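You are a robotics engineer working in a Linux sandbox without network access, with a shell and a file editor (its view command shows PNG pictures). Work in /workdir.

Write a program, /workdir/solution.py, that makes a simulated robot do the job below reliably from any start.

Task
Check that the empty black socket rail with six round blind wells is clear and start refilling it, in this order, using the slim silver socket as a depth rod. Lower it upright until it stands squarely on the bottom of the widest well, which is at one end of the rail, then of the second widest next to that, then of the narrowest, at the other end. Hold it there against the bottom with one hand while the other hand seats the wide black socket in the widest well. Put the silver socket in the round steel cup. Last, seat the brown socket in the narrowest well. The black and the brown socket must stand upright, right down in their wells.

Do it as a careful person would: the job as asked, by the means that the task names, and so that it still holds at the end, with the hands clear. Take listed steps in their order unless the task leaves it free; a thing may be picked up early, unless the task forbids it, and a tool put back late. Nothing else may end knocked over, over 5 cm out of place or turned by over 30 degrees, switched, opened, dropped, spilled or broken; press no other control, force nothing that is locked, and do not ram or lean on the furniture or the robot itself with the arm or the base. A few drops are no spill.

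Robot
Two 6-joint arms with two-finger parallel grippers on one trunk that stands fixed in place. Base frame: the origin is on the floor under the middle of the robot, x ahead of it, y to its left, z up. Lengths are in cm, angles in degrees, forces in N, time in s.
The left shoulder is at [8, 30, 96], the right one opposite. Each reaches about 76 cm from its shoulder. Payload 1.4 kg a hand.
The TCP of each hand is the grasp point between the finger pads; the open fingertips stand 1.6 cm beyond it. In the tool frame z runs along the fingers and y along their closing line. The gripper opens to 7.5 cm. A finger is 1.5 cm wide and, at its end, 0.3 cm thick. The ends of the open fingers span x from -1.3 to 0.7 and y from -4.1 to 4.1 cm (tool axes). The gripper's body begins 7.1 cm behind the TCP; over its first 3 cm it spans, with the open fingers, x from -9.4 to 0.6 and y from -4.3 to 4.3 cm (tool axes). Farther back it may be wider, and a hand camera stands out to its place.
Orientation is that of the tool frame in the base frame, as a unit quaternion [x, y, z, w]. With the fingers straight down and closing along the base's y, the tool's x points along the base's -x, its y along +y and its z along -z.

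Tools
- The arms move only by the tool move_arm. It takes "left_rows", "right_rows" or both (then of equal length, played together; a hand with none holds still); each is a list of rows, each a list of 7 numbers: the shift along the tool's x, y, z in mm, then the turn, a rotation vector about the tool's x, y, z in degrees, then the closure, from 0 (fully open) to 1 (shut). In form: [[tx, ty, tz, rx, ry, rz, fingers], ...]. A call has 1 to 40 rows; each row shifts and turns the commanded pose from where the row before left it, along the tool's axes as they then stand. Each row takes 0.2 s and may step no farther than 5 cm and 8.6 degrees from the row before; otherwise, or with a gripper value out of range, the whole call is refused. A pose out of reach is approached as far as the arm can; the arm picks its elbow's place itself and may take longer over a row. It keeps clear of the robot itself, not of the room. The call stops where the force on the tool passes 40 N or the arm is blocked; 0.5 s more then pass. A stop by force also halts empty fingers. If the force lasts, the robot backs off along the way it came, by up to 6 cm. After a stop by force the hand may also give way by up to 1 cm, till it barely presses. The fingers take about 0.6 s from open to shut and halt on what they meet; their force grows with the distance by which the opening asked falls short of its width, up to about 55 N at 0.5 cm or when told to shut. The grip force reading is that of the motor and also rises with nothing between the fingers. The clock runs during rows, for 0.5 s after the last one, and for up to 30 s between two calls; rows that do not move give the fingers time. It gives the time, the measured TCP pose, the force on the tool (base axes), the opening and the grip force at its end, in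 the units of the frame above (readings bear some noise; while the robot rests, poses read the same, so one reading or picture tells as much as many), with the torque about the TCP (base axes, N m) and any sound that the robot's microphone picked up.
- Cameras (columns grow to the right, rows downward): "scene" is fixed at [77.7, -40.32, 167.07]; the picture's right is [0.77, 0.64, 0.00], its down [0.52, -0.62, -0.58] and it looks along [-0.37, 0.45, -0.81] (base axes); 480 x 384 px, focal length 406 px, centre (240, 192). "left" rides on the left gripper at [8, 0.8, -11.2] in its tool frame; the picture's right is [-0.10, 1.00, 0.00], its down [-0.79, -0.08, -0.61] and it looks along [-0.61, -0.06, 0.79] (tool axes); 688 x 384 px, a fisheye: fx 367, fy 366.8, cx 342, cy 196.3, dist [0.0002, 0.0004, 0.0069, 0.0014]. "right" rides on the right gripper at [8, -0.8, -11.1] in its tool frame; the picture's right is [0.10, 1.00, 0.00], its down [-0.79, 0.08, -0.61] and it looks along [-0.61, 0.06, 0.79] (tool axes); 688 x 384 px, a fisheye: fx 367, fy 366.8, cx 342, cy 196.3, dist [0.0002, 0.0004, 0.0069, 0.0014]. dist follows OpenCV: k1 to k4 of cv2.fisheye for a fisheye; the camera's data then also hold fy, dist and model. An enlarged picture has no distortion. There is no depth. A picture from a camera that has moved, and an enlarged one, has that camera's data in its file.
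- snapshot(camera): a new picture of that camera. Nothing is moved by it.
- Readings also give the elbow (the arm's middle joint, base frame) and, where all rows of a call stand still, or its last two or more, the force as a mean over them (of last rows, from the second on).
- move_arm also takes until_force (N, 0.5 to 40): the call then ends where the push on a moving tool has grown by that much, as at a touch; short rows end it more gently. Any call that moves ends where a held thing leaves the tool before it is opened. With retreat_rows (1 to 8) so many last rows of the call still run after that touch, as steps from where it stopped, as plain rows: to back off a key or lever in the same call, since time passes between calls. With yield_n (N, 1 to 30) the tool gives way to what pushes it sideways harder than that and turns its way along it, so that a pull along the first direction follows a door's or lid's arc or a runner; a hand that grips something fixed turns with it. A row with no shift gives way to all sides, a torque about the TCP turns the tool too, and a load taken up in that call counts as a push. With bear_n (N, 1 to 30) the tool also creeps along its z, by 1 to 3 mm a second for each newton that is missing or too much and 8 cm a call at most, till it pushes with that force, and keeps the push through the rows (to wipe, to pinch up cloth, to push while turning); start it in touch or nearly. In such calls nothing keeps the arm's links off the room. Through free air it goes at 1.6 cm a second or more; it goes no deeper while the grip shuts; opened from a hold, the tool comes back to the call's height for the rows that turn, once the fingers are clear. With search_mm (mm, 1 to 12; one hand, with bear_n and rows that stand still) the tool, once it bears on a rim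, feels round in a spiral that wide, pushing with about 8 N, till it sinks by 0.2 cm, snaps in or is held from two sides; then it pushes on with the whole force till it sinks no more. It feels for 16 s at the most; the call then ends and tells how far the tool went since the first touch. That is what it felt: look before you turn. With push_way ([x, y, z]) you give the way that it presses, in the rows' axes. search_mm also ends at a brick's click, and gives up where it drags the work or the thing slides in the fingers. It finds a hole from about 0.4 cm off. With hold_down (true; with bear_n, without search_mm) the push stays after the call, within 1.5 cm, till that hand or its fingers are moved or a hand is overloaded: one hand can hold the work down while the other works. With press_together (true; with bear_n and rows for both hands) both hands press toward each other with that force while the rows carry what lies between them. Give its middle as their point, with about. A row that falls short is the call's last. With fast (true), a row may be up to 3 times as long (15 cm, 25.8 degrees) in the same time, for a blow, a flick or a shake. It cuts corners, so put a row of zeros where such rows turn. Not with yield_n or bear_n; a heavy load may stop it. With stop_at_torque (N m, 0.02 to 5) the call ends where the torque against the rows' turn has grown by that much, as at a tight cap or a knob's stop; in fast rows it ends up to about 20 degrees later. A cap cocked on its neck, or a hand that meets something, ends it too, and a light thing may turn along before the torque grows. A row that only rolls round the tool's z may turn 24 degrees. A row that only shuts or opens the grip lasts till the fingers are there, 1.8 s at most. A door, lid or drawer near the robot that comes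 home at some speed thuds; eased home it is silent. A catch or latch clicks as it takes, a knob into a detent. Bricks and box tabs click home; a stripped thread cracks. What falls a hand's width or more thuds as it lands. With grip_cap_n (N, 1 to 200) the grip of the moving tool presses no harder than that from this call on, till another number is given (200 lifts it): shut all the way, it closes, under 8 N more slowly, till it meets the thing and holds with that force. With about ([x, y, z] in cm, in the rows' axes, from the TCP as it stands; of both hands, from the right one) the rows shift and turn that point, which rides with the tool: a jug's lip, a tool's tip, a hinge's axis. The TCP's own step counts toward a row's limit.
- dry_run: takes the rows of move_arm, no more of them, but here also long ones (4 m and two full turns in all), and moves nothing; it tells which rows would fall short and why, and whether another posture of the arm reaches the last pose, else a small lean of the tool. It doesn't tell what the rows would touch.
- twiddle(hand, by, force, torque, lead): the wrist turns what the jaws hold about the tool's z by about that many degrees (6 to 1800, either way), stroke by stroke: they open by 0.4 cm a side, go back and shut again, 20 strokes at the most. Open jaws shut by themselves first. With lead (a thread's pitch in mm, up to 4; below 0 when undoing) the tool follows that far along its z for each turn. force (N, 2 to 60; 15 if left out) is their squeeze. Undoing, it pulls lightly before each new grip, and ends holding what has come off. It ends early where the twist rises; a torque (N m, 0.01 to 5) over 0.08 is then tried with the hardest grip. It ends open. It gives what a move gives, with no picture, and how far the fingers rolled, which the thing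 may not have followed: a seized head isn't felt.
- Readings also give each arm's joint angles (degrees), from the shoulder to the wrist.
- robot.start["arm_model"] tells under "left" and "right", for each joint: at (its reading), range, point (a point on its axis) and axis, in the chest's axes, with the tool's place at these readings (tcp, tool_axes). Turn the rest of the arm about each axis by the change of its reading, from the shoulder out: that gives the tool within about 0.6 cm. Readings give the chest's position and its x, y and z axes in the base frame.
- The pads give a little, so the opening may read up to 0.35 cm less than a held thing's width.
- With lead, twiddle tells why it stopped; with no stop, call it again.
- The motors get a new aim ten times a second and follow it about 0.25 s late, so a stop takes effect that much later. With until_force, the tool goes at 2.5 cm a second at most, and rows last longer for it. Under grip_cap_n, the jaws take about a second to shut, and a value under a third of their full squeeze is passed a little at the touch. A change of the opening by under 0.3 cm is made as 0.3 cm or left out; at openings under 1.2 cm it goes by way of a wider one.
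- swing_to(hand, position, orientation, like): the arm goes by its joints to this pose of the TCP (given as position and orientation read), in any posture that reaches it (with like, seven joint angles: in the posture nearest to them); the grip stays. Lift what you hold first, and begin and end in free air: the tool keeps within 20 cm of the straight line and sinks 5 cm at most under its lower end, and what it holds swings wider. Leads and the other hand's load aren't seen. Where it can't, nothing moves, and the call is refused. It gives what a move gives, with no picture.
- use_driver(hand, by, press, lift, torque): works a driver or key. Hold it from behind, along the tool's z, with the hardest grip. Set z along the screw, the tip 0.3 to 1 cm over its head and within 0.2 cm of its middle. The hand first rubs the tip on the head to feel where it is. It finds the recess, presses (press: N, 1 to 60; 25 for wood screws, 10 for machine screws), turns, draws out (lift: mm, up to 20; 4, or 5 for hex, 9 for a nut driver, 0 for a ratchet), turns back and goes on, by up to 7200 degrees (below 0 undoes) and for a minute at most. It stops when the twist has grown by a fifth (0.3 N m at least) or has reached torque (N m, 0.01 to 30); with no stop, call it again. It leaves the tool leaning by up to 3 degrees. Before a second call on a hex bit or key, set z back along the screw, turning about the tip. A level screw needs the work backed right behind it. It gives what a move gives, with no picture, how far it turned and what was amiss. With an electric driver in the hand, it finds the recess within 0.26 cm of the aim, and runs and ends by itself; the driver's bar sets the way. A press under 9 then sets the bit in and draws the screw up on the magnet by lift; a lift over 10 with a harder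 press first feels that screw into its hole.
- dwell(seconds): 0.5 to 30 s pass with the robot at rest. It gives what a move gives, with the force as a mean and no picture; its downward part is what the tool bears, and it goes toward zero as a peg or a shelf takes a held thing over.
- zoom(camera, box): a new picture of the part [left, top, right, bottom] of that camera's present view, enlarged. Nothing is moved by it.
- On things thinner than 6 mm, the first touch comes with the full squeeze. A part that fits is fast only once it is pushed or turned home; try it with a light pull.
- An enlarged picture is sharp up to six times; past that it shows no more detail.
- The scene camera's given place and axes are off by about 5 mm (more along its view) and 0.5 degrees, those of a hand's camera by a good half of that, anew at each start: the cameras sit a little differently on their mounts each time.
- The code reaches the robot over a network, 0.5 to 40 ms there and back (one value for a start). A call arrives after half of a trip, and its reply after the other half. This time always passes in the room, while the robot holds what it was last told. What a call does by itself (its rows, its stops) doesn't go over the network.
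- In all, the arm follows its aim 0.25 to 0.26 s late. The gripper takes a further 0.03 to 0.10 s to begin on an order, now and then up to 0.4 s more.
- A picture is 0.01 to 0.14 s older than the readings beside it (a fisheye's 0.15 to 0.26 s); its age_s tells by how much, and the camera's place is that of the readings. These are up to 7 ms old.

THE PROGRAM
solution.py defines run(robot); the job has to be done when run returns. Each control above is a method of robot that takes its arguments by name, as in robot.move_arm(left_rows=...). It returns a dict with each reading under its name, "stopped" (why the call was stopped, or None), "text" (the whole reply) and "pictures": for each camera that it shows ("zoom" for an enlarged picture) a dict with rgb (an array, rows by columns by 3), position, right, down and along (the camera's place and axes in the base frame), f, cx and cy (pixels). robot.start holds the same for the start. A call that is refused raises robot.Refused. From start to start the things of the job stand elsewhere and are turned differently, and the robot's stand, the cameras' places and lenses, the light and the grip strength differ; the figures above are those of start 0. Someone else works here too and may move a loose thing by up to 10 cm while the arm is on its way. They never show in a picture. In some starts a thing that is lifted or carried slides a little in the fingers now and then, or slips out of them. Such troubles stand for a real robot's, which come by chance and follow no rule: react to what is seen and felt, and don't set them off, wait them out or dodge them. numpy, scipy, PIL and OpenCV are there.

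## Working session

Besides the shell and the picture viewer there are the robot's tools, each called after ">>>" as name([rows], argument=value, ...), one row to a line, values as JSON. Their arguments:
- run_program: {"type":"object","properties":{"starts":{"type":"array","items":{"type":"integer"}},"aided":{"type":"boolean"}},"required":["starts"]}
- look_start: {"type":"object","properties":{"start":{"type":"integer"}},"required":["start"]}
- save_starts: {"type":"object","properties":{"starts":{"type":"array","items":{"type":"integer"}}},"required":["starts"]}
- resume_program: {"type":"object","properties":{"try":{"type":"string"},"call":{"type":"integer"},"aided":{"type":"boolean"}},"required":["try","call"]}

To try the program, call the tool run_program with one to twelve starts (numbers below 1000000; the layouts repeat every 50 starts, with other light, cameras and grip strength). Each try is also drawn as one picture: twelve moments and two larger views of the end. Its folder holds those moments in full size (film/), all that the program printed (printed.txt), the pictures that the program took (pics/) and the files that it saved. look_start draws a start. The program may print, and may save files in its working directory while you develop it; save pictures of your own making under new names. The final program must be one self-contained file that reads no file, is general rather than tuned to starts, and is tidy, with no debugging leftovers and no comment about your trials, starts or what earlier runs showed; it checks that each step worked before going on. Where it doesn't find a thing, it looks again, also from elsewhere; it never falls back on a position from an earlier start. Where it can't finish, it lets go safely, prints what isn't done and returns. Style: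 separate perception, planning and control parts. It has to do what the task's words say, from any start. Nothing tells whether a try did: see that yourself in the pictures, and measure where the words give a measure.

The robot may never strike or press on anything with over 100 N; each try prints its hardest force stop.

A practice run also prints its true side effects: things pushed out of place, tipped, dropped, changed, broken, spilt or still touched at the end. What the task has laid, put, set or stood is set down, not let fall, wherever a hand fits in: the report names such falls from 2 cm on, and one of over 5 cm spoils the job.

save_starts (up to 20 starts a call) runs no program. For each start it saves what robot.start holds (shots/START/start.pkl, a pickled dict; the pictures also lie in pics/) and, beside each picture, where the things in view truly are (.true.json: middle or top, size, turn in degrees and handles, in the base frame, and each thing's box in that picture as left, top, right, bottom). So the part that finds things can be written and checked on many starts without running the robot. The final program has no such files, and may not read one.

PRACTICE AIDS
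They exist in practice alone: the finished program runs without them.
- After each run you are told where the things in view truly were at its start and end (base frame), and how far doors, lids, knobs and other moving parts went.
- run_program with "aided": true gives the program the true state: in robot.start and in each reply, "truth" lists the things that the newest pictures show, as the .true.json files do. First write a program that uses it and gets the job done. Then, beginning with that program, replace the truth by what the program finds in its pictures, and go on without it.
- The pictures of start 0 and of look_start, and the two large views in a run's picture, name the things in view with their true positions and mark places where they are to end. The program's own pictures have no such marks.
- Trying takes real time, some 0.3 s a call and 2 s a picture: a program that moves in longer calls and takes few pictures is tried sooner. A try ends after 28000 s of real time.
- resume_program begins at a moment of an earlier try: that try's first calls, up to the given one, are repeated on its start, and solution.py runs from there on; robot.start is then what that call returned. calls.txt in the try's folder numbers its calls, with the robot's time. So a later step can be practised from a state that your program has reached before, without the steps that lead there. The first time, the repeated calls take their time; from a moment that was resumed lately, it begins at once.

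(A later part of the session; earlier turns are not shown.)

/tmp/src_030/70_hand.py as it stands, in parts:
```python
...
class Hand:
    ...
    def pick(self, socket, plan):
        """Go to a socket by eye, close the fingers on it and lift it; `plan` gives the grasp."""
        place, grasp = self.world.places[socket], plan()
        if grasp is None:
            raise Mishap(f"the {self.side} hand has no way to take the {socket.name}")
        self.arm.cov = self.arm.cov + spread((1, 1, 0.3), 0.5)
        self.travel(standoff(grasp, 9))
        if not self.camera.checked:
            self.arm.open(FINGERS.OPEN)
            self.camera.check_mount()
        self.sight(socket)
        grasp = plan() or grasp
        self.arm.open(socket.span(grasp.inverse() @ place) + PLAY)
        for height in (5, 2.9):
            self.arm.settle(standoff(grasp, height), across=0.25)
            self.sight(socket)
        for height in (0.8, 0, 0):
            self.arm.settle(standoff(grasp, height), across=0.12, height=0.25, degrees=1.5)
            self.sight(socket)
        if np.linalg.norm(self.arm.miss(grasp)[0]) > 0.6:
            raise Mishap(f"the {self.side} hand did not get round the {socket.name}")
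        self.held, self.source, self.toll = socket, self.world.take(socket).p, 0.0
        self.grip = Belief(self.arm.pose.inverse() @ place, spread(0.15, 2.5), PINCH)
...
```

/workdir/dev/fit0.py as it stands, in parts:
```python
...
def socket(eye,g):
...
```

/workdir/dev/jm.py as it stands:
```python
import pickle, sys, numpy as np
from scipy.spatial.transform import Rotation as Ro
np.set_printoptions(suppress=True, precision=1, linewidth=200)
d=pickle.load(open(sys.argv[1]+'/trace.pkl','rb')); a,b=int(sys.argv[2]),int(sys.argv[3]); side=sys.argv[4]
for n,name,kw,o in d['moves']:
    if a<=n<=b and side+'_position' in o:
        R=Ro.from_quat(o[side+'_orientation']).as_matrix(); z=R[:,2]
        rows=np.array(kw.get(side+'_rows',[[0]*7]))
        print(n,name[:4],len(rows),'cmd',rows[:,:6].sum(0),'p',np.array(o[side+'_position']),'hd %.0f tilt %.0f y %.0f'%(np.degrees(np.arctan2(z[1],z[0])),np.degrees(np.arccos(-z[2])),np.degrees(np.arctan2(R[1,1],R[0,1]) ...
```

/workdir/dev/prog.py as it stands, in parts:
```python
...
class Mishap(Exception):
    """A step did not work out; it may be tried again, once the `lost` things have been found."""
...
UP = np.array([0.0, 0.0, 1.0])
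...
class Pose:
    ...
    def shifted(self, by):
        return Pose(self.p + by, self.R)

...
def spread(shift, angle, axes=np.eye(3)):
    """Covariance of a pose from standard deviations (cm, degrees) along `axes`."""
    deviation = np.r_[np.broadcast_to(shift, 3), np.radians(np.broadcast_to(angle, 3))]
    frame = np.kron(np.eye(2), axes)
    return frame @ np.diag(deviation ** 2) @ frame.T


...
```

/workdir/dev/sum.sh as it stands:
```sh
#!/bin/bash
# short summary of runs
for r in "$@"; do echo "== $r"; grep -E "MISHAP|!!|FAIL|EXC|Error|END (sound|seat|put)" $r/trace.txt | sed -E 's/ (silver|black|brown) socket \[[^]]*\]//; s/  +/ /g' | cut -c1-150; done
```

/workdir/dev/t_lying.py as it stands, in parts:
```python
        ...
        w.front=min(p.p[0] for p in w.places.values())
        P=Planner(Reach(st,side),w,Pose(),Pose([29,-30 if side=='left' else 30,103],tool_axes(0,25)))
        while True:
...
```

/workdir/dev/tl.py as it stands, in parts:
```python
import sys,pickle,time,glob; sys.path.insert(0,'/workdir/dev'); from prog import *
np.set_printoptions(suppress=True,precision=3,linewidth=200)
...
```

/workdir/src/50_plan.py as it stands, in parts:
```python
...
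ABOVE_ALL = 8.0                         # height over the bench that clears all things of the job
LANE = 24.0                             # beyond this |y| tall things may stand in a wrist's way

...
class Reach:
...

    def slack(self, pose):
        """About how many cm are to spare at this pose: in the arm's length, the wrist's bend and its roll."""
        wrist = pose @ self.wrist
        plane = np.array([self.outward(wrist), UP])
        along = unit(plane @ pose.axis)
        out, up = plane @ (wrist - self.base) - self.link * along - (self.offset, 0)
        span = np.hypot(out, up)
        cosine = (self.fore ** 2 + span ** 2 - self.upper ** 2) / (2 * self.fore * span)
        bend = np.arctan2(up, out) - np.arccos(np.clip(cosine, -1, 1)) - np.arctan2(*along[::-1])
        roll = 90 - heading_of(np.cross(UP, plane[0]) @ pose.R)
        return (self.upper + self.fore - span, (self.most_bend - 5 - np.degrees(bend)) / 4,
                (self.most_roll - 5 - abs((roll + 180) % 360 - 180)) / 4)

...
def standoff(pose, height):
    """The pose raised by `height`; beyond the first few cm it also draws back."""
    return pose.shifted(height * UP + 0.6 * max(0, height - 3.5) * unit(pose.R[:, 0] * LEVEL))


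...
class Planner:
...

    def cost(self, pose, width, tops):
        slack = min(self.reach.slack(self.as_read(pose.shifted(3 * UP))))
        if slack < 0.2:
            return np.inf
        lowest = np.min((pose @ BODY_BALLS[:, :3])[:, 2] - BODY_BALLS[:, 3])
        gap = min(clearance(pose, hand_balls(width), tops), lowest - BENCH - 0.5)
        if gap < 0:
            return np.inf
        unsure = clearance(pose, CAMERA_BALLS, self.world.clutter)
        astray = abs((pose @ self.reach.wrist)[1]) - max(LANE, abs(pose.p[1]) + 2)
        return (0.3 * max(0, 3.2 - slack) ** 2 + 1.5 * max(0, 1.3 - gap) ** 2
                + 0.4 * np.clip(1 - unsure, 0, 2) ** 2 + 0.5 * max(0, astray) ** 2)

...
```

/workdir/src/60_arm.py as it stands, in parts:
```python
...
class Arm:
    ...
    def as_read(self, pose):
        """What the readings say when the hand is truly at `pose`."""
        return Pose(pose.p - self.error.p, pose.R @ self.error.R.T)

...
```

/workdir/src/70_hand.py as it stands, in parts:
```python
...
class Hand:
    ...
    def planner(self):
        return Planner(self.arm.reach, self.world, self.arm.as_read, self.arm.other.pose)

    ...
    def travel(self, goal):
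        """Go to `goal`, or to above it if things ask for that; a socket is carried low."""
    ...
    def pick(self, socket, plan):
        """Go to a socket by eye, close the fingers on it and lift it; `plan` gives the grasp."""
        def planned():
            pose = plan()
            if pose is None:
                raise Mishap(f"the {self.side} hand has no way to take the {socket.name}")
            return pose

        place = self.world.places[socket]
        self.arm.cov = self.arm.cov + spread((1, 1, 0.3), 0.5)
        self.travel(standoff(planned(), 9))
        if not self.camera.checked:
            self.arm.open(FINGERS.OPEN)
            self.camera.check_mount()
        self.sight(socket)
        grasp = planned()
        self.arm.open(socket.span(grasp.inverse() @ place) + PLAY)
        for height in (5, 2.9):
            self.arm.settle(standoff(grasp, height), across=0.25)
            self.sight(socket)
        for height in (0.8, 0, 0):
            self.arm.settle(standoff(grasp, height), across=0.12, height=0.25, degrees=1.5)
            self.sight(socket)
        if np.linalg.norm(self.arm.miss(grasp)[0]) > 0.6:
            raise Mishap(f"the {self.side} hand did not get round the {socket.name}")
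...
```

```bash
cd /workdir; cat > /tmp/e.py <<'E'
import sys; sys.path.insert(0,'/workdir/dev'); from ed import *
rep('src/70_hand.py',
('''        def planned():
            pose = plan()
            if pose is None:
                raise Mishap(f"the {self.side} hand has no way to take the {socket.name}")
            return pose

        place = self.world.places[socket]
        self.arm.cov = self.arm.cov + spread((1, 1, 0.3), 0.5)
        self.travel(standoff(planned(), 9))
''','''        place, grasp = self.world.places[socket], plan()
        if grasp is None:
            raise Mishap(f"the {self.side} hand has no way to take the {socket.name}")
        self.arm.cov = self.arm.cov + spread((1, 1, 0.3), 0.5)
        self.travel(standoff(grasp, 9))
'''),
('''        grasp = planned()
''','''        grasp = plan() or grasp
        if self.planner.slack(grasp) < LEAST_SLACK:
            raise Mishap(f"the {socket.name} is out of the {self.side} hand's reach")
'''))
rep('src/50_plan.py',
('''    def cost(self, pose, width, tops):
        slack = min(self.reach.slack(self.as_read(pose.shifted(3 * UP))))
        if slack < 0.2:
''','''    def slack(self, pose):
        """What the arm has to spare as it comes down to this pose."""
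        return min(self.reach.slack(self.as_read(pose.shifted(3 * UP))))

    def cost(self, pose, width, tops):
        slack = self.slack(pose)
        if slack < LEAST_SLACK:
'''),
('''LANE = 24.0 ''','''LEAST_SLACK = 0.2                       # of an arm's reach that a pose must leave
LANE = 24.0 '''))
E
python3 /tmp/e.py; dev/build.sh; sed -i 's/w,Pose(),Pose(\[29/w,(lambda p:p),Pose([29/' dev/t_lying.py; cat dev/t_lying.py; timeout 500 python3 dev/t_lying.py | tail -40
```

```text
1611 dev/prog.py
import sys,pickle,time; sys.path.insert(0,'dev'); from prog import *; from lay import layout; from kin import Kin
np.set_printoptions(suppress=True,precision=1,linewidth=170)
N={SILVER:'deep socket',BLACK:'impact socket',BROWN:'wrench socket',RAIL:'socket rail',CUP:'steel parts cup'}
rng=np.random.default_rng(0); tally={}
for s in eval(sys.argv[1]):
    st=pickle.load(open(f'shots/{s}/start.pkl','rb')); T=layout(s); out=[]
    for side,sock in (('left',SILVER),('right',SILVER),('left',BLACK),('right',BROWN)):
        w=World()
        for k,n in N.items(): w.put(k,Pose([*T[n]['centre'][:2],86],yaw(60)))
        w.front=min(p.p[0] for p in w.places.values())
        P=Planner(Reach(st,side),w,(lambda p:p),Pose([29,-30 if side=='left' else 30,103],tool_axes(0,25)))
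        while True:
            place=sock.fallen[rng.integers(24)].shifted(w.places[sock].p+np.r_[rng.normal(2,3),rng.normal(0,3),0])
            if np.linalg.norm(((place@sock.corners)[:,None]-w.tops([sock]))[...,:2],axis=2).min()>.3 and place.p[0]>w.front-1: break
        t0=time.time(); o=f'{side[0]} {sock.name[:3]} r{np.linalg.norm((place.p-P.reach.base)[:2]):.0f} d{(heading_of(place.axis)-P.reach.bearing(place.p)+180)%360-180:.0f}'; res='FAIL'
        for i in range(4):
            c,g=P.grasp(sock,place,[P.on_bench(sock,place.p,(0,-5,-10))])
            if c<8: o+=f' up{c:.1f}'; res=i; break
            poses=P.shunt(sock,place)
            if not poses: o+=' NONE'; break
            a,b=poses; place=b@a.inverse()@place; o+=f' [t{degrees_between(a.axis,-UP):.0f} r{np.linalg.norm((place.p-P.reach.base)[:2]):.0f} d{(heading_of(place.axis)-P.reach.bearing(place.p)+180)%360-180:.0f}]'
        out.append(o); tally[res]=tally.get(res,0)+1
    print(s,' | '.join(out),f'{time.time()-t0:.1f}s')
print(tally)Traceback (most recent call last):
  File "/workdir/dev/t_lying.py", line 5, in <module>
    for s in eval(sys.argv[1]):
                  ~~~~~~~~^^^
IndexError: list index out of range
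```

```bash
cd /workdir; timeout 560 python3 dev/t_lying.py "range(0,16)" | cut -c1-220
```

```text
0 l sil r47 d-31 [t30 r46 d-108] up1.0 | r sil r56 d-172 [t30 r44 d-108] up1.8 | l bla r53 d-133 [t40 r43 d-107] up1.4 | r bro r44 d66 [t10 r46 d107] up1.6 2.4s
1 l sil r47 d-40 [t20 r50 d-108] up1.0 | r sil r52 d-104 [t30 r51 d-108] up2.9 | l bla r64 d73 [t50 r46 d107] up2.4 | r bro r54 d121 [t40 r45 d107] up1.3 2.1s
2 l sil r42 d35 [t10 r46 d108] up1.1 | r sil r47 d-135 [t10 r42 d-108] up1.4 | l bla r52 d141 [t30 r47 d107] up1.4 | r bro r47 d-98 up3.4 0.3s
3 l sil r50 d-85 [t20 r51 d-108] up1.3 | r sil r46 d100 [t30 r41 d108] up1.0 | l bla r45 d137 [t20 r44 d107] up1.8 | r bro r59 d-133 [t40 r43 d-108] up1.5 2.4s
4 l sil r54 d-134 [t30 r50 d-108] up1.4 | r sil r58 d68 [t40 r51 d108] up1.7 | l bla r58 d-30 [t40 r43 d-92] up4.6 | r bro r48 d112 up1.3 0.2s
5 l sil r52 d-54 [t30 r50 d-108] up1.0 | r sil r55 d157 [t40 r50 d108] up1.6 | l bla r53 d56 [t30 r46 d107] up1.7 | r bro r57 d179 [t30 r45 d107] up1.3 2.0s
6 l sil r50 d-178 [t30 r47 d-108] up1.0 | r sil r48 d-84 [t0 r44 d-108] up2.4 | l bla r40 d-100 up1.4 | r bro r45 d158 [t40 r48 d107] up1.8 2.8s
7 l sil r46 d-123 up1.2 | r sil r62 d75 [t40 r50 d108] up1.6 | l bla r43 d-24 [t20 r51 d-107] up2.0 | r bro r47 d126 up3.1 0.1s
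8 l sil r54 d-140 [t30 r49 d-108] up1.0 | r sil r54 d-69 [t30 r50 d-108] up1.3 | l bla r49 d-20 [t40 r46 d-107] up1.4 | r bro r52 d-63 [t30 r50 d-107] up1.3 2.0s
9 l sil r56 d-134 [t40 r49 d-108] up1.2 | r sil r43 d-76 [t40 r46 d-108] up4.0 | l bla r41 d-44 [t10 r44 d-107] up1.5 | r bro r52 d28 [t40 r45 d107] up2.2 2.5s
10 l sil r48 d-3 [t30 r48 d-57] [t20 r49 d-108] up2.7 | r sil r62 d-147 [t40 r48 d-108] up1.4 | l bla r48 d109 [t40 r46 d107] up3.5 | r bro r53 d-24 [t50 r50 d-107] up1.5 1.4s
11 l sil r57 d-29 [t40 r48 d-57] [t20 r50 d-108] up1.1 | r sil r50 d43 [t30 r50 d108] up1.0 | l bla r46 d99 up3.7 | r bro r46 d4 [t10 r45 d107] up1.5 2.1s
12 l sil r49 d-136 [t20 r45 d-108] up1.0 | r sil r59 d-150 [t40 r47 d108] up1.0 | l bla r38 d-14 [t10 r47 d107] up2.0 | r bro r48 d31 [t30 r45 d107] up1.3 2.6s
13 l sil r51 d-176 [t30 r47 d-108] up1.0 | r sil r40 d-168 [t10 r45 d108] up1.0 | l bla r37 d25 [t10 r44 d107] up1.4 | r bro r34 d-76 [t10 r45 d-107] up1.3 2.8s
14 l sil r58 d-160 [t40 r50 d-108] up1.1 | r sil r55 d-163 [t40 r49 d108] up1.0 | l bla r65 d-35 NONE | r bro r59 d2 [t40 r49 d-57] [t20 r50 d-107] up2.1 2.4s
15 l sil r52 d80 [t30 r49 d108] up1.0 | r sil r66 d151 [t50 r50 d108] up1.3 | l bla r42 d-101 up1.4 | r bro r45 d165 [t30 r47 d-107] up1.6 2.2s
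{1: 53, 0: 7, 2: 3, 'FAIL': 1}
```

>>> run_program(starts=[178,120,186,187,188,189,200,201], aided=true)

```text
start 178: the program ran to its end; ended at 448 s after 374 calls; force stops 0; side effects: none; picture: runs/031_start178/film.png
truly, at the start (base frame, cm): deep socket middle [47.0, -10.0, 88.5], turned -92.0 degrees; 21 mm well of the 14 to 21 mm rail top [62.0, 6.9, 86.4], turned -120.0 degrees; 19 mm well of the 14 to 21 mm rail top [60.2, 3.8, 86.4], turned -120.0 degrees; 14 mm well of the 14 to 21 mm rail top [53.8, -7.3, 86.4], turned -120.0 degrees; impact socket middle [44.2, 8.7, 87.5], turned 41.0 degrees; steel parts cup middle [56.4, -34.6, 88.5], turned 47.0 degrees; wrench socket middle [45.3, -20.0, 88.0], turned -106.0 degrees; angle iron middle [39.5, -36.3, 87.5], turned -90.0 degrees; box of staples middle [41.5, 36.0, 87.7], turned -80.0 degrees; wire wheel middle [53.0, 44.5, 98.5], turned to 0.0 degrees (shut 0.0, open 360.0); tape measure middle [53.9, -46.8, 89.5], turned -50.0 degrees; grinder switch middle [46.1, 56.0, 89.6], turned to -0.0 degrees (shut 0.0, open 50.0); socket rail middle [58.0, 0.0, 87.1], turned -120.0 degrees; grinding wheel middle [53.0, 67.5, 98.5], turned to 0.0 degrees (shut 0.0, open 360.0)
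truly, at the end (base frame, cm): deep socket middle [56.4, -34.5, 88.8], turned -114.0 degrees; 21 mm well of the 14 to 21 mm rail top [62.2, 6.7, 86.4], turned -121.0 degrees; 19 mm well of the 14 to 21 mm rail top [60.4, 3.6, 86.4], turned -121.0 degrees; 14 mm well of the 14 to 21 mm rail top [53.7, -7.4, 86.4], turned -121.0 degrees; impact socket middle [62.3, 6.5, 87.9], turned 49.0 degrees; steel parts cup middle [56.4, -34.6, 88.5], turned 47.0 degrees; wrench socket middle [53.6, -7.5, 88.4], turned -95.0 degrees; angle iron middle [39.5, -36.3, 87.5], turned -90.0 degrees; box of staples middle [41.5, 36.0, 87.7], turned -80.0 degrees; wire wheel middle [53.0, 44.5, 98.5], turned to 0.0 degrees (shut 0.0, open 360.0); tape measure middle [53.9, -46.8, 89.5], turned -50.0 degrees; grinder switch middle [46.1, 56.0, 89.6], turned to -0.0 degrees (shut 0.0, open 50.0); socket rail middle [58.1, -0.2, 87.1], turned -121.0 degrees; grinding wheel middle [53.0, 67.5, 98.5], turned to 0.0 degrees (shut 0.0, open 360.0)
truly, parts that move: wire wheel turns from 0 (shut) to 360 (open) degrees: 0 at the start, 0 to 0 on the way, 0 at the end; grinder switch turns from 0 (shut) to 50 (open) degrees: -0 at the start, -0 to -0 on the way, -0 at the end; grinding wheel turns from 0 (shut) to 360 (open) degrees: 0 at the start, 0 to 0 on the way, 0 at the end
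259 Mishap: the left hand can't get where it should.
263 Mishap: the left hand can't get where it should.

start 120: the program ran to its end; ended at 447 s after 370 calls; force stops 0; side effects: none; picture: runs/031_start120/film.png
truly, at the start (base frame, cm): deep socket middle [52.0, 3.3, 88.5], turned -19.0 degrees; 21 mm well of the 14 to 21 mm rail top [67.0, 11.9, 86.4], turned -120.0 degrees; 19 mm well of the 14 to 21 mm rail top [65.2, 8.8, 86.4], turned -120.0 degrees; 14 mm well of the 14 to 21 mm rail top [58.8, -2.3, 86.4], turned -120.0 degrees; impact socket middle [66.2, 22.7, 87.5], turned -38.0 degrees; steel parts cup middle [59.5, -25.2, 88.5], turned -113.0 degrees; wrench socket middle [49.9, -17.1, 88.0], turned -131.0 degrees; angle iron middle [44.5, -31.3, 87.5], turned -90.0 degrees; box of staples middle [46.5, 41.0, 87.7], turned -80.0 degrees; tape measure middle [58.9, -41.8, 89.5], turned -50.0 degrees; wire wheel middle [58.0, 49.5, 98.5], turned to 0.0 degrees (shut 0.0, open 360.0); grinder switch middle [51.1, 61.0, 89.6], turned to -0.0 degrees (shut 0.0, open 50.0); socket rail middle [63.0, 5.0, 87.1], turned -120.0 degrees
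truly, at the end (base frame, cm): deep socket middle [59.8, -25.3, 88.8], turned -60.0 degrees; 21 mm well of the 14 to 21 mm rail top [67.1, 11.8, 86.4], turned -120.0 degrees; 19 mm well of the 14 to 21 mm rail top [65.3, 8.6, 86.4], turned -120.0 degrees; 14 mm well of the 14 to 21 mm rail top [58.9, -2.5, 86.4], turned -120.0 degrees; impact socket middle [67.1, 11.9, 87.9], turned -53.0 degrees; steel parts cup middle [59.5, -25.2, 88.5], turned -113.0 degrees; wrench socket middle [58.8, -2.6, 88.4], turned -120.0 degrees; angle iron middle [44.5, -31.3, 87.5], turned -90.0 degrees; box of staples middle [46.5, 41.0, 87.7], turned -80.0 degrees; wire wheel eye shield middle [48.4, 49.5, 107.3], turned to -0.0 degrees (shut 0.0, open 70.0); tape measure middle [58.9, -41.8, 89.5], turned -50.0 degrees; wire wheel middle [58.0, 49.5, 98.5], turned to 0.0 degrees (shut 0.0, open 360.0); grinder switch middle [51.1, 61.0, 89.6], turned to -0.0 degrees (shut 0.0, open 50.0)
truly, parts that move: wire wheel turns from 0 (shut) to 360 (open) degrees: 0 at the start, 0 to 0 on the way, 0 at the end; grinder switch turns from 0 (shut) to 50 (open) degrees: -0 at the start, -0 to -0 on the way, -0 at the end; wire wheel eye shield turns from 0 (shut) to 70 (open) degrees: -0 at the start, -0 to -0 on the way, -0 at the end

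start 186: the program ran to its end; ended at 409 s after 347 calls; force stops 0; side effects: none; picture: runs/031_start186/film.png
truly, at the start (base frame, cm): deep socket middle [43.0, 14.7, 88.5], turned 64.0 degrees; 21 mm well of the 14 to 21 mm rail top [67.0, 21.9, 86.4], turned -120.0 degrees; 19 mm well of the 14 to 21 mm rail top [65.2, 18.8, 86.4], turned -120.0 degrees; 14 mm well of the 14 to 21 mm rail top [58.8, 7.7, 86.4], turned -120.0 degrees; impact socket middle [49.7, 22.1, 87.5], turned 96.0 degrees; steel parts cup middle [65.0, -17.5, 88.5], turned 139.0 degrees; wrench socket middle [51.1, 7.6, 88.0], turned -122.0 degrees; angle iron middle [44.5, -21.3, 87.5], turned -90.0 degrees; tape measure middle [58.9, -31.8, 89.5], turned -50.0 degrees; box of staples middle [46.5, 51.0, 87.7], turned -80.0 degrees; socket rail middle [63.0, 15.0, 87.1], turned -120.0 degrees; wire wheel middle [58.0, 59.5, 98.5], turned to 0.0 degrees (shut 0.0, open 360.0)
truly, at the end (base frame, cm): deep socket middle [64.9, -17.5, 88.8], turned 32.0 degrees; 21 mm well of the 14 to 21 mm rail top [67.1, 21.7, 86.4], turned -121.0 degrees; 19 mm well of the 14 to 21 mm rail top [65.3, 18.6, 86.4], turned -121.0 degrees; 14 mm well of the 14 to 21 mm rail top [58.7, 7.5, 86.4], turned -121.0 degrees; impact socket middle [67.3, 21.7, 87.9], turned 94.0 degrees; steel parts cup middle [65.0, -17.5, 88.5], turned 139.0 degrees; wrench socket middle [58.7, 7.6, 88.4], turned -115.0 degrees; angle iron middle [44.5, -21.3, 87.5], turned -90.0 degrees; box of staples middle [46.5, 51.0, 87.7], turned -80.0 degrees; tape measure middle [58.9, -31.8, 89.5], turned -50.0 degrees; socket rail middle [63.0, 14.8, 87.1], turned -121.0 degrees; wire wheel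 middle [58.0, 59.5, 98.5], turned to 0.0 degrees (shut 0.0, open 360.0)
truly, parts that move: wire wheel turns from 0 (shut) to 360 (open) degrees: 0 at the start, 0 to 0 on the way, 0 at the end; wire wheel eye shield turns from 0 (shut) to 70 (open) degrees: -0 at the start, -0 to -0 on the way, -0 at the end

start 187: the program ran to its end; ended at 440 s after 352 calls; force stops 0; side effects: none; picture: runs/031_start187/film.png
truly, at the start (base frame, cm): deep socket middle [47.3, 6.6, 88.5], turned 23.0 degrees; 21 mm well of the 14 to 21 mm rail top [62.0, 6.9, 86.4], turned -120.0 degrees; 19 mm well of the 14 to 21 mm rail top [60.2, 3.8, 86.4], turned -120.0 degrees; 14 mm well of the 14 to 21 mm rail top [53.8, -7.3, 86.4], turned -120.0 degrees; impact socket middle [43.6, 14.0, 87.5], turned 57.0 degrees; steel parts cup middle [64.2, -32.7, 88.5], turned 95.0 degrees; wrench socket middle [56.8, -16.2, 88.0], turned 65.0 degrees; angle iron middle [39.5, -36.3, 87.5], turned -90.0 degrees; box of staples middle [41.5, 36.0, 87.7], turned -80.0 degrees; wire wheel eye shield middle [43.4, 44.5, 107.3], turned to -0.0 degrees (shut 0.0, open 70.0); wire wheel middle [53.0, 44.5, 98.5], turned to 0.0 degrees (shut 0.0, open 360.0); tape measure middle [53.9, -46.8, 89.5], turned -50.0 degrees; grinder switch middle [46.1, 56.0, 89.6], turned to -0.0 degrees (shut 0.0, open 50.0); socket rail middle [58.0, 0.0, 87.1], turned -120.0 degrees; grinding wheel middle [53.0, 67.5, 98.5], turned to 0.0 degrees (shut 0.0, open 360.0)
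truly, at the end (base frame, cm): deep socket middle [64.7, -32.9, 88.8], turned -23.0 degrees; 21 mm well of the 14 to 21 mm rail top [62.0, 6.9, 86.4], turned -120.0 degrees; 19 mm well of the 14 to 21 mm rail top [60.2, 3.8, 86.4], turned -120.0 degrees; 14 mm well of the 14 to 21 mm rail top [53.7, -7.3, 86.4], turned -120.0 degrees; impact socket middle [62.0, 7.0, 87.9], turned 54.0 degrees; steel parts cup middle [64.2, -32.7, 88.5], turned 95.0 degrees; wrench socket middle [53.6, -7.3, 88.4], turned 61.0 degrees; wire wheel eye shield middle [43.4, 44.5, 107.3], turned to -0.0 degrees (shut 0.0, open 70.0); box of staples middle [41.5, 36.0, 87.7], turned -80.0 degrees; angle iron middle [39.5, -36.3, 87.5], turned -90.0 degrees; wire wheel middle [53.0, 44.5, 98.5], turned to 0.0 degrees (shut 0.0, open 360.0); grinder switch middle [46.1, 56.0, 89.6], turned to -0.0 degrees (shut 0.0, open 50.0); tape measure middle [53.9, -46.8, 89.5], turned -50.0 degrees; socket rail middle [58.0, 0.0, 87.1], turned -120.0 degrees; grinding wheel middle [53.0, 67.5, 98.5], turned to 0.0 degrees (shut 0.0, open 360.0)
truly, parts that move: wire wheel eye shield turns from 0 (shut) to 70 (open) degrees: -0 at the start, -0 to -0 on the way, -0 at the end; wire wheel turns from 0 (shut) to 360 (open) degrees: 0 at the start, 0 to 0 on the way, 0 at the end; grinder switch turns from 0 (shut) to 50 (open) degrees: -0 at the start, -0 to -0 on the way, -0 at the end; grinding wheel turns from 0 (shut) to 360 (open) degrees: 0 at the start, 0 to 0 on the way, 0 at the end
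283 Mishap: the right arm stopped: stopped in row 3 (right hand): the held thing left the tool; the commanded pose is now the measured one.

start 188: the program ran to its end; ended at 428 s after 354 calls; force stops 0; side effects: none; picture: runs/031_start188/film.png
truly, at the start (base frame, cm): deep socket middle [45.0, -6.2, 88.5], turned -154.0 degrees; 21 mm well of the 14 to 21 mm rail top [62.0, 11.9, 86.4], turned -120.0 degrees; 19 mm well of the 14 to 21 mm rail top [60.2, 8.8, 86.4], turned -120.0 degrees; 14 mm well of the 14 to 21 mm rail top [53.8, -2.3, 86.4], turned -120.0 degrees; impact socket middle [38.8, 16.1, 87.5], turned 131.0 degrees; steel parts cup middle [57.6, -25.6, 88.5], turned 146.0 degrees; wrench socket middle [56.8, -8.8, 88.0], turned 25.0 degrees; angle iron middle [39.5, -31.3, 87.5], turned -90.0 degrees; box of staples middle [41.5, 41.0, 87.7], turned -80.0 degrees; wire wheel middle [53.0, 49.5, 98.5], turned to 0.0 degrees (shut 0.0, open 360.0); tape measure middle [53.9, -41.8, 89.5], turned -50.0 degrees; wire wheel eye shield middle [43.4, 49.5, 107.3], turned to -0.0 degrees (shut 0.0, open 70.0); socket rail middle [58.0, 5.0, 87.1], turned -120.0 degrees; grinder switch middle [46.1, 61.0, 89.6], turned to -0.0 degrees (shut 0.0, open 50.0); bench grinder cord middle [80.1, 41.2, 90.0]
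truly, at the end (base frame, cm): deep socket middle [58.0, -25.6, 88.8], turned 180.0 degrees; 21 mm well of the 14 to 21 mm rail top [61.4, 12.4, 86.4], turned -118.0 degrees; 19 mm well of the 14 to 21 mm rail top [59.7, 9.2, 86.4], turned -118.0 degrees; 14 mm well of the 14 to 21 mm rail top [53.5, -2.1, 86.4], turned -118.0 degrees; impact socket middle [61.6, 12.5, 87.9], turned 132.0 degrees; steel parts cup middle [57.6, -25.6, 88.5], turned 147.0 degrees; wrench socket middle [53.6, -2.0, 88.4], turned 34.0 degrees; angle iron middle [39.5, -31.3, 87.5], turned -90.0 degrees; box of staples middle [41.5, 41.0, 87.7], turned -80.0 degrees; wire wheel eye shield middle [43.4, 49.5, 107.3], turned to -0.0 degrees (shut 0.0, open 70.0); wire wheel middle [53.0, 49.5, 98.5], turned to 0.0 degrees (shut 0.0, open 360.0); tape measure middle [53.9, -41.8, 89.5], turned -50.0 degrees; grinder switch middle [46.1, 61.0, 89.6], turned to -0.0 degrees (shut 0.0, open 50.0); socket rail middle [57.6, 5.4, 87.1], turned -118.0 degrees; grinding wheel eye shield middle [43.4, 72.5, 107.3], turned to -0.0 degrees (shut 0.0, open 70.0)
truly, parts that move: wire wheel turns from 0 (shut) to 360 (open) degrees: 0 at the start, 0 to 0 on the way, 0 at the end; wire wheel eye shield turns from 0 (shut) to 70 (open) degrees: -0 at the start, -0 to -0 on the way, -0 at the end; grinder switch turns from 0 (shut) to 50 (open) degrees: -0 at the start, -0 to -0 on the way, -0 at the end; grinding wheel eye shield turns from 0 (shut) to 70 (open) degrees: -0 at the start, -0 to -0 on the way, -0 at the end

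start 189: the program ran to its end; ended at 441 s after 366 calls; force stops 0; side effects: none; picture: runs/031_start189/film.png
truly, at the start (base frame, cm): deep socket middle [48.5, 4.8, 88.5], turned -105.0 degrees; 21 mm well of the 14 to 21 mm rail top [62.0, 11.9, 86.4], turned -120.0 degrees; 19 mm well of the 14 to 21 mm rail top [60.2, 8.8, 86.4], turned -120.0 degrees; 14 mm well of the 14 to 21 mm rail top [53.8, -2.3, 86.4], turned -120.0 degrees; impact socket middle [52.4, 26.4, 87.5], turned -32.0 degrees; steel parts cup middle [59.0, -18.4, 88.5], turned 170.0 degrees; wrench socket middle [43.4, -6.0, 88.0], turned 175.0 degrees; angle iron middle [39.5, -31.3, 87.5], turned -90.0 degrees; box of staples middle [41.5, 41.0, 87.7], turned -80.0 degrees; wire wheel middle [53.0, 49.5, 98.5], turned to 0.0 degrees (shut 0.0, open 360.0); tape measure middle [53.9, -41.8, 89.5], turned -50.0 degrees; wire wheel eye shield middle [43.4, 49.5, 107.3], turned to -0.0 degrees (shut 0.0, open 70.0); socket rail middle [58.0, 5.0, 87.1], turned -120.0 degrees; grinder switch middle [46.1, 61.0, 89.6], turned to -0.0 degrees (shut 0.0, open 50.0); bench grinder cord middle [80.1, 41.2, 90.0]
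truly, at the end (base frame, cm): deep socket middle [59.2, -18.2, 88.8], turned -131.0 degrees; 21 mm well of the 14 to 21 mm rail top [62.1, 12.0, 86.4], turned -120.0 degrees; 19 mm well of the 14 to 21 mm rail top [60.2, 8.8, 86.4], turned -120.0 degrees; 14 mm well of the 14 to 21 mm rail top [53.8, -2.3, 86.4], turned -120.0 degrees; impact socket middle [61.9, 12.0, 87.9], turned -50.0 degrees; steel parts cup middle [59.0, -18.4, 88.5], turned 170.0 degrees; wrench socket middle [53.7, -2.3, 88.4], turned 171.0 degrees; angle iron middle [39.5, -31.3, 87.5], turned -90.0 degrees; box of staples middle [41.5, 41.0, 87.7], turned -80.0 degrees; wire wheel eye shield middle [43.4, 49.5, 107.3], turned to -0.0 degrees (shut 0.0, open 70.0); tape measure middle [53.9, -41.8, 89.5], turned -50.0 degrees; wire wheel middle [53.0, 49.5, 98.5], turned to 0.0 degrees (shut 0.0, open 360.0); grinder switch middle [46.1, 61.0, 89.6], turned to -0.0 degrees (shut 0.0, open 50.0); socket rail middle [58.0, 5.0, 87.1], turned -120.0 degrees
truly, parts that move: wire wheel turns from 0 (shut) to 360 (open) degrees: 0 at the start, 0 to 0 on the way, 0 at the end; wire wheel eye shield turns from 0 (shut) to 70 (open) degrees: -0 at the start, -0 to -0 on the way, -0 at the end; grinder switch turns from 0 (shut) to 50 (open) degrees: -0 at the start, -0 to -0 on the way, -0 at the end; grinding wheel eye shield turns from 0 (shut) to 70 (open) degrees: -0 at the start, -0 to -0 on the way, -0 at the end

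start 200: the program ran to its end; ended at 390 s after 324 calls; force stops 0; side effects: none; picture: runs/031_start200/film.png
truly, at the start (base frame, cm): deep socket middle [46.3, 3.2, 88.5], turned -65.0 degrees; 21 mm well of the 14 to 21 mm rail top [62.0, 6.9, 86.4], turned -120.0 degrees; 19 mm well of the 14 to 21 mm rail top [60.2, 3.8, 86.4], turned -120.0 degrees; 14 mm well of the 14 to 21 mm rail top [53.8, -7.3, 86.4], turned -120.0 degrees; impact socket middle [52.3, 23.8, 87.5], turned 153.0 degrees; steel parts cup middle [68.9, -20.3, 88.5], turned 89.0 degrees; wrench socket middle [43.5, -3.1, 88.0], turned 81.0 degrees; angle iron middle [39.5, -36.3, 87.5], turned -90.0 degrees; box of staples middle [41.5, 36.0, 87.7], turned -80.0 degrees; wire wheel eye shield middle [43.4, 44.5, 107.3], turned to -0.0 degrees (shut 0.0, open 70.0); wire wheel middle [53.0, 44.5, 98.5], turned to 0.0 degrees (shut 0.0, open 360.0); tape measure middle [53.9, -46.8, 89.5], turned -50.0 degrees; grinder switch middle [46.1, 56.0, 89.6], turned to -0.0 degrees (shut 0.0, open 50.0); socket rail middle [58.0, 0.0, 87.1], turned -120.0 degrees; grinding wheel eye shield middle [43.4, 67.5, 107.3], turned to -0.0 degrees (shut 0.0, open 70.0); grinding wheel middle [53.0, 67.5, 98.5], turned to 0.0 degrees (shut 0.0, open 360.0)
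truly, at the end (base frame, cm): deep socket middle [68.8, -20.4, 88.8], turned -96.0 degrees; 21 mm well of the 14 to 21 mm rail top [62.0, 6.8, 86.4], turned -120.0 degrees; 19 mm well of the 14 to 21 mm rail top [60.2, 3.7, 86.4], turned -120.0 degrees; 14 mm well of the 14 to 21 mm rail top [53.6, -7.4, 86.4], turned -120.0 degrees; impact socket middle [62.0, 6.9, 87.9], turned 131.0 degrees; steel parts cup middle [68.9, -20.3, 88.5], turned 89.0 degrees; wrench socket middle [53.5, -7.3, 88.4], turned 70.0 degrees; wire wheel eye shield middle [43.4, 44.5, 107.3], turned to -0.0 degrees (shut 0.0, open 70.0); box of staples middle [41.5, 36.0, 87.7], turned -80.0 degrees; angle iron middle [39.5, -36.3, 87.5], turned -90.0 degrees; wire wheel middle [53.0, 44.5, 98.5], turned to 0.0 degrees (shut 0.0, open 360.0); grinder switch middle [46.1, 56.0, 89.6], turned to -0.0 degrees (shut 0.0, open 50.0); tape measure middle [53.9, -46.8, 89.5], turned -50.0 degrees; grinding wheel eye shield middle [43.4, 67.5, 107.3], turned to -0.0 degrees (shut 0.0, open 70.0); socket rail middle [57.9, -0.1, 87.1], turned -120.0 degrees; grinding wheel middle [53.0, 67.5, 98.5], turned to 0.0 degrees (shut 0.0, open 360.0)
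truly, parts that move: wire wheel eye shield turns from 0 (shut) to 70 (open) degrees: -0 at the start, -0 to -0 on the way, -0 at the end; wire wheel turns from 0 (shut) to 360 (open) degrees: 0 at the start, 0 to 0 on the way, 0 at the end; grinder switch turns from 0 (shut) to 50 (open) degrees: -0 at the start, -0 to -0 on the way, -0 at the end; grinding wheel eye shield turns from 0 (shut) to 70 (open) degrees: -0 at the start, -0 to -0 on the way, -0 at the end; grinding wheel turns from 0 (shut) to 360 (open) degrees: 0 at the start, 0 to 0 on the way, 0 at the end

start 201: the program ran to its end; ended at 690 s after 506 calls; force stops 0; side effects: none; picture: runs/031_start201/film.png
truly, at the start (base frame, cm): deep socket middle [43.9, 4.7, 88.5], turned 139.0 degrees; 21 mm well of the 14 to 21 mm rail top [67.0, 1.9, 86.4], turned -120.0 degrees; 19 mm well of the 14 to 21 mm rail top [65.2, -1.2, 86.4], turned -120.0 degrees; 14 mm well of the 14 to 21 mm rail top [58.8, -12.3, 86.4], turned -120.0 degrees; impact socket middle [65.5, 13.5, 87.5], turned -37.0 degrees; steel parts cup middle [78.3, -19.9, 88.5], turned -133.0 degrees; wrench socket middle [50.4, -13.6, 88.0], turned -36.0 degrees; angle iron middle [44.5, -41.3, 87.5], turned -90.0 degrees; box of staples middle [46.5, 31.0, 87.7], turned -80.0 degrees; wire wheel eye shield middle [48.4, 39.5, 107.3], turned to -0.0 degrees (shut 0.0, open 70.0); tape measure middle [58.9, -51.8, 89.5], turned -50.0 degrees; grinder switch middle [51.1, 51.0, 89.6], turned to -0.0 degrees (shut 0.0, open 50.0); wire wheel middle [58.0, 39.5, 98.5], turned to 0.0 degrees (shut 0.0, open 360.0); socket rail middle [63.0, -5.0, 87.1], turned -120.0 degrees; grinding wheel middle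 [58.0, 62.5, 98.5], turned to 0.0 degrees (shut 0.0, open 360.0)
truly, at the end (base frame, cm): deep socket middle [77.0, -20.4, 88.8], turned 124.0 degrees; 21 mm well of the 14 to 21 mm rail top [67.0, 1.9, 86.4], turned -120.0 degrees; 19 mm well of the 14 to 21 mm rail top [65.1, -1.2, 86.4], turned -120.0 degrees; 14 mm well of the 14 to 21 mm rail top [58.7, -12.3, 86.4], turned -120.0 degrees; impact socket middle [66.9, 1.9, 87.9], turned -47.0 degrees; steel parts cup middle [78.3, -20.0, 88.5], turned -133.0 degrees; wrench socket middle [58.5, -12.3, 88.4], turned 11.0 degrees; wire wheel eye shield middle [48.4, 39.5, 107.3], turned to -0.0 degrees (shut 0.0, open 70.0); box of staples middle [46.5, 31.0, 87.7], turned -80.0 degrees; angle iron middle [44.5, -41.3, 87.5], turned -90.0 degrees; wire wheel middle [58.0, 39.5, 98.5], turned to 0.0 degrees (shut 0.0, open 360.0); grinder switch middle [51.1, 51.0, 89.6], turned to -0.0 degrees (shut 0.0, open 50.0); tape measure middle [58.9, -51.8, 89.5], turned -50.0 degrees; grinding wheel middle [58.0, 62.5, 98.5], turned to 0.0 degrees (shut 0.0, open 360.0); socket rail middle [62.9, -5.0, 87.1], turned -120.0 degrees
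truly, parts that move: wire wheel eye shield turns from 0 (shut) to 70 (open) degrees: -0 at the start, -0 to -0 on the way, -0 at the end; grinder switch turns from 0 (shut) to 50 (open) degrees: -0 at the start, -0 to -0 on the way, -0 at the end; wire wheel turns from 0 (shut) to 360 (open) degrees: 0 at the start, 0 to 0 on the way, 0 at the end; grinding wheel turns from 0 (shut) to 360 (open) degrees: 0 at the start, 0 to 0 on the way, 0 at the end
326 Mishap: the right arm stopped: stopped in row 4 (right hand): the held thing left the tool; the commanded pose is now the measured one.
```

```bash
cd /workdir; awk '$1>=225 && $1<=290 || $1=="!!" || $1=="MISHAP"' runs/031_start178/trace.txt | cut -c1-170; python3 dev/jm.py runs/031_start178 245 275 left | cut -c1-200; for s in 120 187 188 201; do bash dev/sum.sh runs/031_start$s | cut -c1-130; done
```

```text
  228 settle l 5 calls True [ 0.   -0.02 -0.14] 0.1
  229 grip  l black  sc 0.70/0.70 mer 0.46/0.46 sh 0.66 w 3.0 foot [ 1.26 -0.01  2.49] d [ 0.   -0.   -0.01] 0.0 lean 0.1 true 2 est-true [ 0.57 -0.18 -0.02]
  230 sight l socket sc 0.79 sh 0.61 ppc  40 tipz 89.31 d [-0.35  0.33  0.06] [ 0.7  1.4 -0. ] err [-2.34  0.4   0.79] [ 1.4 -4.5  2.2] 
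  235 settle l 5 calls False [ 0.19 -0.06  0.68] 0.5
  236 grip  l black  sc 0.64/0.64 mer 0.42/0.42 sh 0.66 w 3.0 foot [ 1.26 -0.01  2.48] d [ 0.    0.   -0.01] 0.0 lean 0.5 true 1 est-true [-0.09 -0.09 -0.15]
  237 sight l socket sc 0.72 sh 0.55 ppc  43 tipz 88.56 d [0.17 0.03 0.11] [ 0.   0.3 -0.2] err [-2.17  0.43  0.91] [ 1.6 -4.2  2.3] 
  243 sink l 6 calls load [0. 0. 0.] miss [-0.08  0.05 -1.21] 0.6
  247 sink l 4 calls load [-0.22  0.15 -0.52] miss [-0.21  0.11 -0.46] 0.6
  253 sight l socket sc 0.76 sh 0.58 ppc  41 tipz 91.70 d [-0.23  0.06 -0.16] [0.4 0.5 1.3] err [-2.41  0.49  0.74] [ 0.6 -3.7  1.5] 
  254 seat? black socket sc 0.74/0.74 sh 0.39 lean 0.9 [ 0.03 -0.12 -0.18] [True, True]
255 END seat left t=304.4 black socket [62.4  6.6 87.9] 0 rel [ 7.91 -0.15  0.4 ] silver [-8.61 -0.04  0.4 ] 0 
  259 settle l 4 calls EXC [ 0.93 -0.42  2.97] 4.7
MISHAP 259 Mishap: the left hand can't get where it should.
  263 settle l 3 calls EXC [ 1.36 -0.55  2.76] 3.2
MISHAP 263 Mishap: the left hand can't get where it should.
  278 find socket rail (array([57.07,  0.43, 86.  ]), array([-0.,  0.,  1.])) true [58.2 -0.1 87.1] 0 -121.0 sc 0.60 sh 1.00 next 0.47
  278 find steel cup (array([ 55.3, -33.8,  86. ]), array([ 0., -0.,  1.])) true [ 56.4 -34.6  88.5] 0 47.0 sc 0.63 sh 1.00 next 0.26
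  278 find brown socket None true [ 45.3 -20.   88. ] 0 -106.0 sc 0.25 sh 1.00 next 0.24
  280 ramp [5.13 7.9 ]
  286 grip  r silver sc 0.80/0.81 mer 0.63/0.63 sh 0.79 w 1.37 foot [1.56 0.   4.23] d [-0.01 -0.01  0.  ] 0.3 lean 0.9 true 2 est-true [ 0.3  -1.3   0.37]
  287 sight r steel  sc 0.59 sh 0.93 ppc  25 tipz 94.11 d [ 0.08  1.61 -0.37] [-0.5 -0.2  0. ] err [-1.15  1.21 -1.28] [ 0.8  5.8 -0.1] 
  290 grip  r silver sc 0.78/0.78 mer 0.61/0.62 sh 0.79 w 1.37 foot [ 1.55 -0.    4.23] d [-0. -0. -0.] 0.1 lean 0.5 true 1 est-true [ 0.29  0.25 -0.06]
245 move 3 cmd [ 2.8  0.2  2.2 -0.   0.1 -0.1] p [62.3  7.2 88.8] hd -20 tilt 38 y 70 J [22.3 56.8  0.  47.1 38.  91.4  2.1] F [-0.2  0.5  0.9] 
246 move 3 cmd [ 2.5  0.4  2.4 -0.   0.2 -0.1] p [62.2  7.2 88.7] hd -20 tilt 38 y 71 J [22.3 56.8  0.  47.3 37.8 91.5  2.4] F [ 0.  -0.3  0.4] 
247 move 3 cmd [ 3.5  0.3  1.6 -0.   0.5  0.1] p [62.4  7.2 88.6] hd -20 tilt 38 y 71 J [22.2 56.8  0.  47.5 37.1 91.5  2.4] F [-2.2  0.6  0.2] 
248 move 3 cmd [-4.9 -0.7 -2.7  0.1 -0.6  0. ] p [62.5  7.1 88.7] hd -20 tilt 38 y 71 J [22.3 57.1  0.  47.1 37.3 91.5  2.4] F [-7.1  3.1 -1.4] 
249 move 4 cmd [0. 0. 0. 0. 0. 0.] p [62.6  7.1 88.6] hd -20 tilt 39 y 70 J [22.3 56.8  0.  48.  36.1 91.5  2.4] F [-2.9  1.5 -0.5] 
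250 move 4 cmd [-21.9  -0.2 -27.3   0.    0.    0. ] p [62.7  7.  91.3] hd -20 tilt 39 y 71 J [22.3 58.8  0.  37.8 44.8 91.5  2.4] F [11.  -4.2  1.4] 
251 move 3 cmd [-2.9 -0.2 -5.   0.1 -0.1  0. ] p [62.5  7.1 91.4] hd -20 tilt 38 y 71 J [22.3 59.1  0.  36.8 46.  91.5  2.4] F [ 6.2 -3.4  0.9] 
252 move 3 cmd [-3.6 -0.3 -3.6  0.  -0.3  0. ] p [62.5  7.1 91.9] hd -20 tilt 38 y 71 J [22.3 59.1  0.  35.7 47.  91.5  2.4] F [11.4 -4.7  1.6] 
256 move 4 cmd [-14.5  -0.1 -17.8   0.    0.    0. ] p [61.9  7.4 93.7] hd -20 tilt 36 y 71 J [22.3 65.4  0.  18.4 60.1 91.5  2.4] F [ 6.4 -2.  -0.8] 
257 move 3 cmd [-6.9 -0.6  0.4  0.  -0.6 -0. ] p [62.6  7.1 95.3] hd -20 tilt 39 y 71 J [22.3 65.1  0.  16.5 59.1 91.4  2.4] F [-3.4  1.1  0. ] 
258 move 3 cmd [ 5.7 -0.2  5.  -0.   0.3  0. ] p [62.8  6.9 95.5] hd -20 tilt 41 y 71 J [22.3 59.5  0.  27.9 51.8 91.5  2.4] F [-3.8  1.8 -0.7] 
259 move 3 cmd [10.9  0.7  7.8 -0.1  2.7  0.1] p [61.7  7.5 91.3] hd -20 tilt 33 y 71 J [22.3 68.4  0.  16.7 61.4 91.5  2.4] F [ 3.4 -0.8 -1.8] 
260 dwel 1 cmd [0 0 0 0 0 0] p [62.   7.4 91.8] hd -20 tilt 35 y 71 J [22.3 67.8  0.  17.3 60.3 91.5  2.4] F [ 5.3 -2.5 -1.1] 
261 move 4 cmd [ -7.7   0.3 -25.6   0.    0.    0. ] p [61.6  7.6 97.4] hd -20 tilt 39 y 71 J [22.2 62.1  0.  17.  62.  91.5  2.4] F [-3.9  2.1  1. ] 
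262 move 4 cmd [22.4 -0.  22.9 -0.   4.5  0.1] p [61.2  7.7 96.2] hd -20 tilt 37 y 70 J [22.2 63.   0.  17.2 62.9 91.5  2.4] F [-4.1  1.3  0.7] 
263 move 3 cmd [11.6 -0.4 16.2 -0.1  2.4  0. ] p [60.6  7.9 91.5] hd -19 tilt 31 y 71 J [22.3 66.9  0.  18.4 63.4 91.5  2.4] F [ 6.8 -1.9 -1.6] 
264 dwel 1 cmd [0 0 0 0 0 0] p [61.   7.7 92.9] hd -19 tilt 33 y 71 J [22.3 65.3  0.  19.  62.4 91.5  2.4] F [ 4.4 -1.6  0.8] 
265 move 3 cmd [ -2.6   0.2 -14.5   0.    0.    0. ] p [61.   7.7 92.9] hd -19 tilt 33 y 71 J [22.3 65.3  0.  19.  62.4 91.5  2.4] F [ 5.3 -1.3 -0.2] 
266 move 3 cmd [ -2.6   0.2 -14.4   0.    0.    0. ] p [60.6  7.9 94.1] hd -20 tilt 34 y 70 J [22.3 63.   0.  21.  62.4 91.5  2.4] F [ 1.2  1.3 -1.1] 
== runs/031_start120
 82 END sound left t=105.8 0 rel [ 8.11 -0.05 0.4 ] silver [ 8.11 -0.05 0.4 ] 0 
118 END sound left t=144.5 1 rel [ 4.4 -0.23 0.4 ] silver [ 4.4 -0.23 0.4 ] 1 
199 END sound right t=244.6 1 rel [-8.46 -0.15 0.4 ] silver [-8.46 -0.15 0.4 ] 1 
271 END seat left t=323.4 0 rel [8.06 0.04 0.4 ] silver [-8.55 -0.2 0.4 ] 1 
304 END put_in_cup right t=367.1 0 rel [-27.75 -12.33 0.3 ] silver [-27.75 -12.33 0.3 ] 0 
368 END seat right t=439.1 0 rel [-8.56 0.02 0.4 ] silver [-27.72 -12.19 0.3 ] 0 
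== runs/031_start187
 66 END sound left t=84.8 1 rel [8.05 0.26 0.4 ] silver [8.05 0.26 0.4 ] 1 
 97 END sound left t=118.2 0 rel [ 4.3 -0.06 0.4 ] silver [ 4.3 -0.06 0.4 ] 0 
173 END sound right t=213.3 1 rel [-8.41 -0.24 0.4 ] silver [-8.41 -0.24 0.4 ] 1 
234 END seat left t=281.6 0 rel [8.15 0.09 0.4 ] silver [-8.5 -0.29 0.4 ] 1 
266 END put_in_cup right t=325.1 0 rel [-25.14 -22.25 0.3 ] silver [-25.14 -22.25 0.3 ] 0 
 !! 283 stopped in row 3 (right hand): the held thing left the tool; the commanded pose is now the measured one 
 283 settle r 2 calls EXC [-0.01 -0.01 -0.26] 0.2
283 END pick right t=347.1 0 rel [-14.63 -7.06 0. ] silver [-25.14 -22.25 0.3 ] 0 EXC
MISHAP 283 Mishap: the right arm stopped: stopped in row 3 (right hand): the held thing left the tool; the commanded pose is now t
350 END seat right t=433.5 0 rel [-8.52 0.16 0.4 ] silver [-25.14 -22.25 0.3 ] 0 
== runs/031_start188
 71 END sound left t=93.8 0 rel [ 8.16 -0.14 0.4 ] silver [ 8.16 -0.14 0.4 ] 0 
108 END sound left t=133.9 1 rel [ 4.28 -0.42 0.4 ] silver [ 4.28 -0.42 0.4 ] 1 
187 END sound right t=234.3 1 rel [-8.2 0. 0.4] silver [-8.2 0. 0.4] 1 
266 END seat left t=320.4 0 rel [ 8.11 -0.05 0.4 ] silver [-8.2 0. 0.4] 0 
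297 END put_in_cup right t=362.6 0 rel [-26.55 -15.21 0.3 ] silver [-26.55 -15.21 0.3 ] 0 
352 END seat right t=421.1 0 rel [-8.41 0.06 0.4 ] silver [-27.18 -14.91 0.3 ] 0 
== runs/031_start201
 61 END sound left t=83.2 0 rel [ 8.2 -0. 0.4] silver [ 8.2 -0. 0.4] 0 
 92 END sound left t=116.8 0 rel [4.25 0.03 0.4 ] silver [4.25 0.03 0.4 ] 0 
216 END sound right t=286.2 0 rel [-8.2 0. 0.4] silver [-8.2 0. 0.4] 0 
272 END seat left t=347.8 0 rel [ 7.89 -0.06 0.4 ] silver [-8.29 -0.05 0.4 ] 1 
301 END put_in_cup right t=387.5 0 rel [ -6.42 -19.87 0.3 ] silver [ -6.42 -19.87 0.3 ] 0 
 !! 326 stopped in row 4 (right hand): the held thing left the tool; the commanded pose is now the measured one 
 326 settle r 1 calls EXC [-0.07 -0.01 0.16] 0.2
326 END seat right t=418.3 90 rel [-15.78 3.94 -0.9 ] silver [ -6.42 -19.87 0.3 ] 0 EXC
MISHAP 326 Mishap: the right arm stopped: stopped in row 4 (right hand): the held thing left the tool; the commanded pose is now t
504 END seat right t=683.0 0 rel [-8.52 0.16 0.4 ] silver [ -6.29 -19.91 0.3 ] 0 
```

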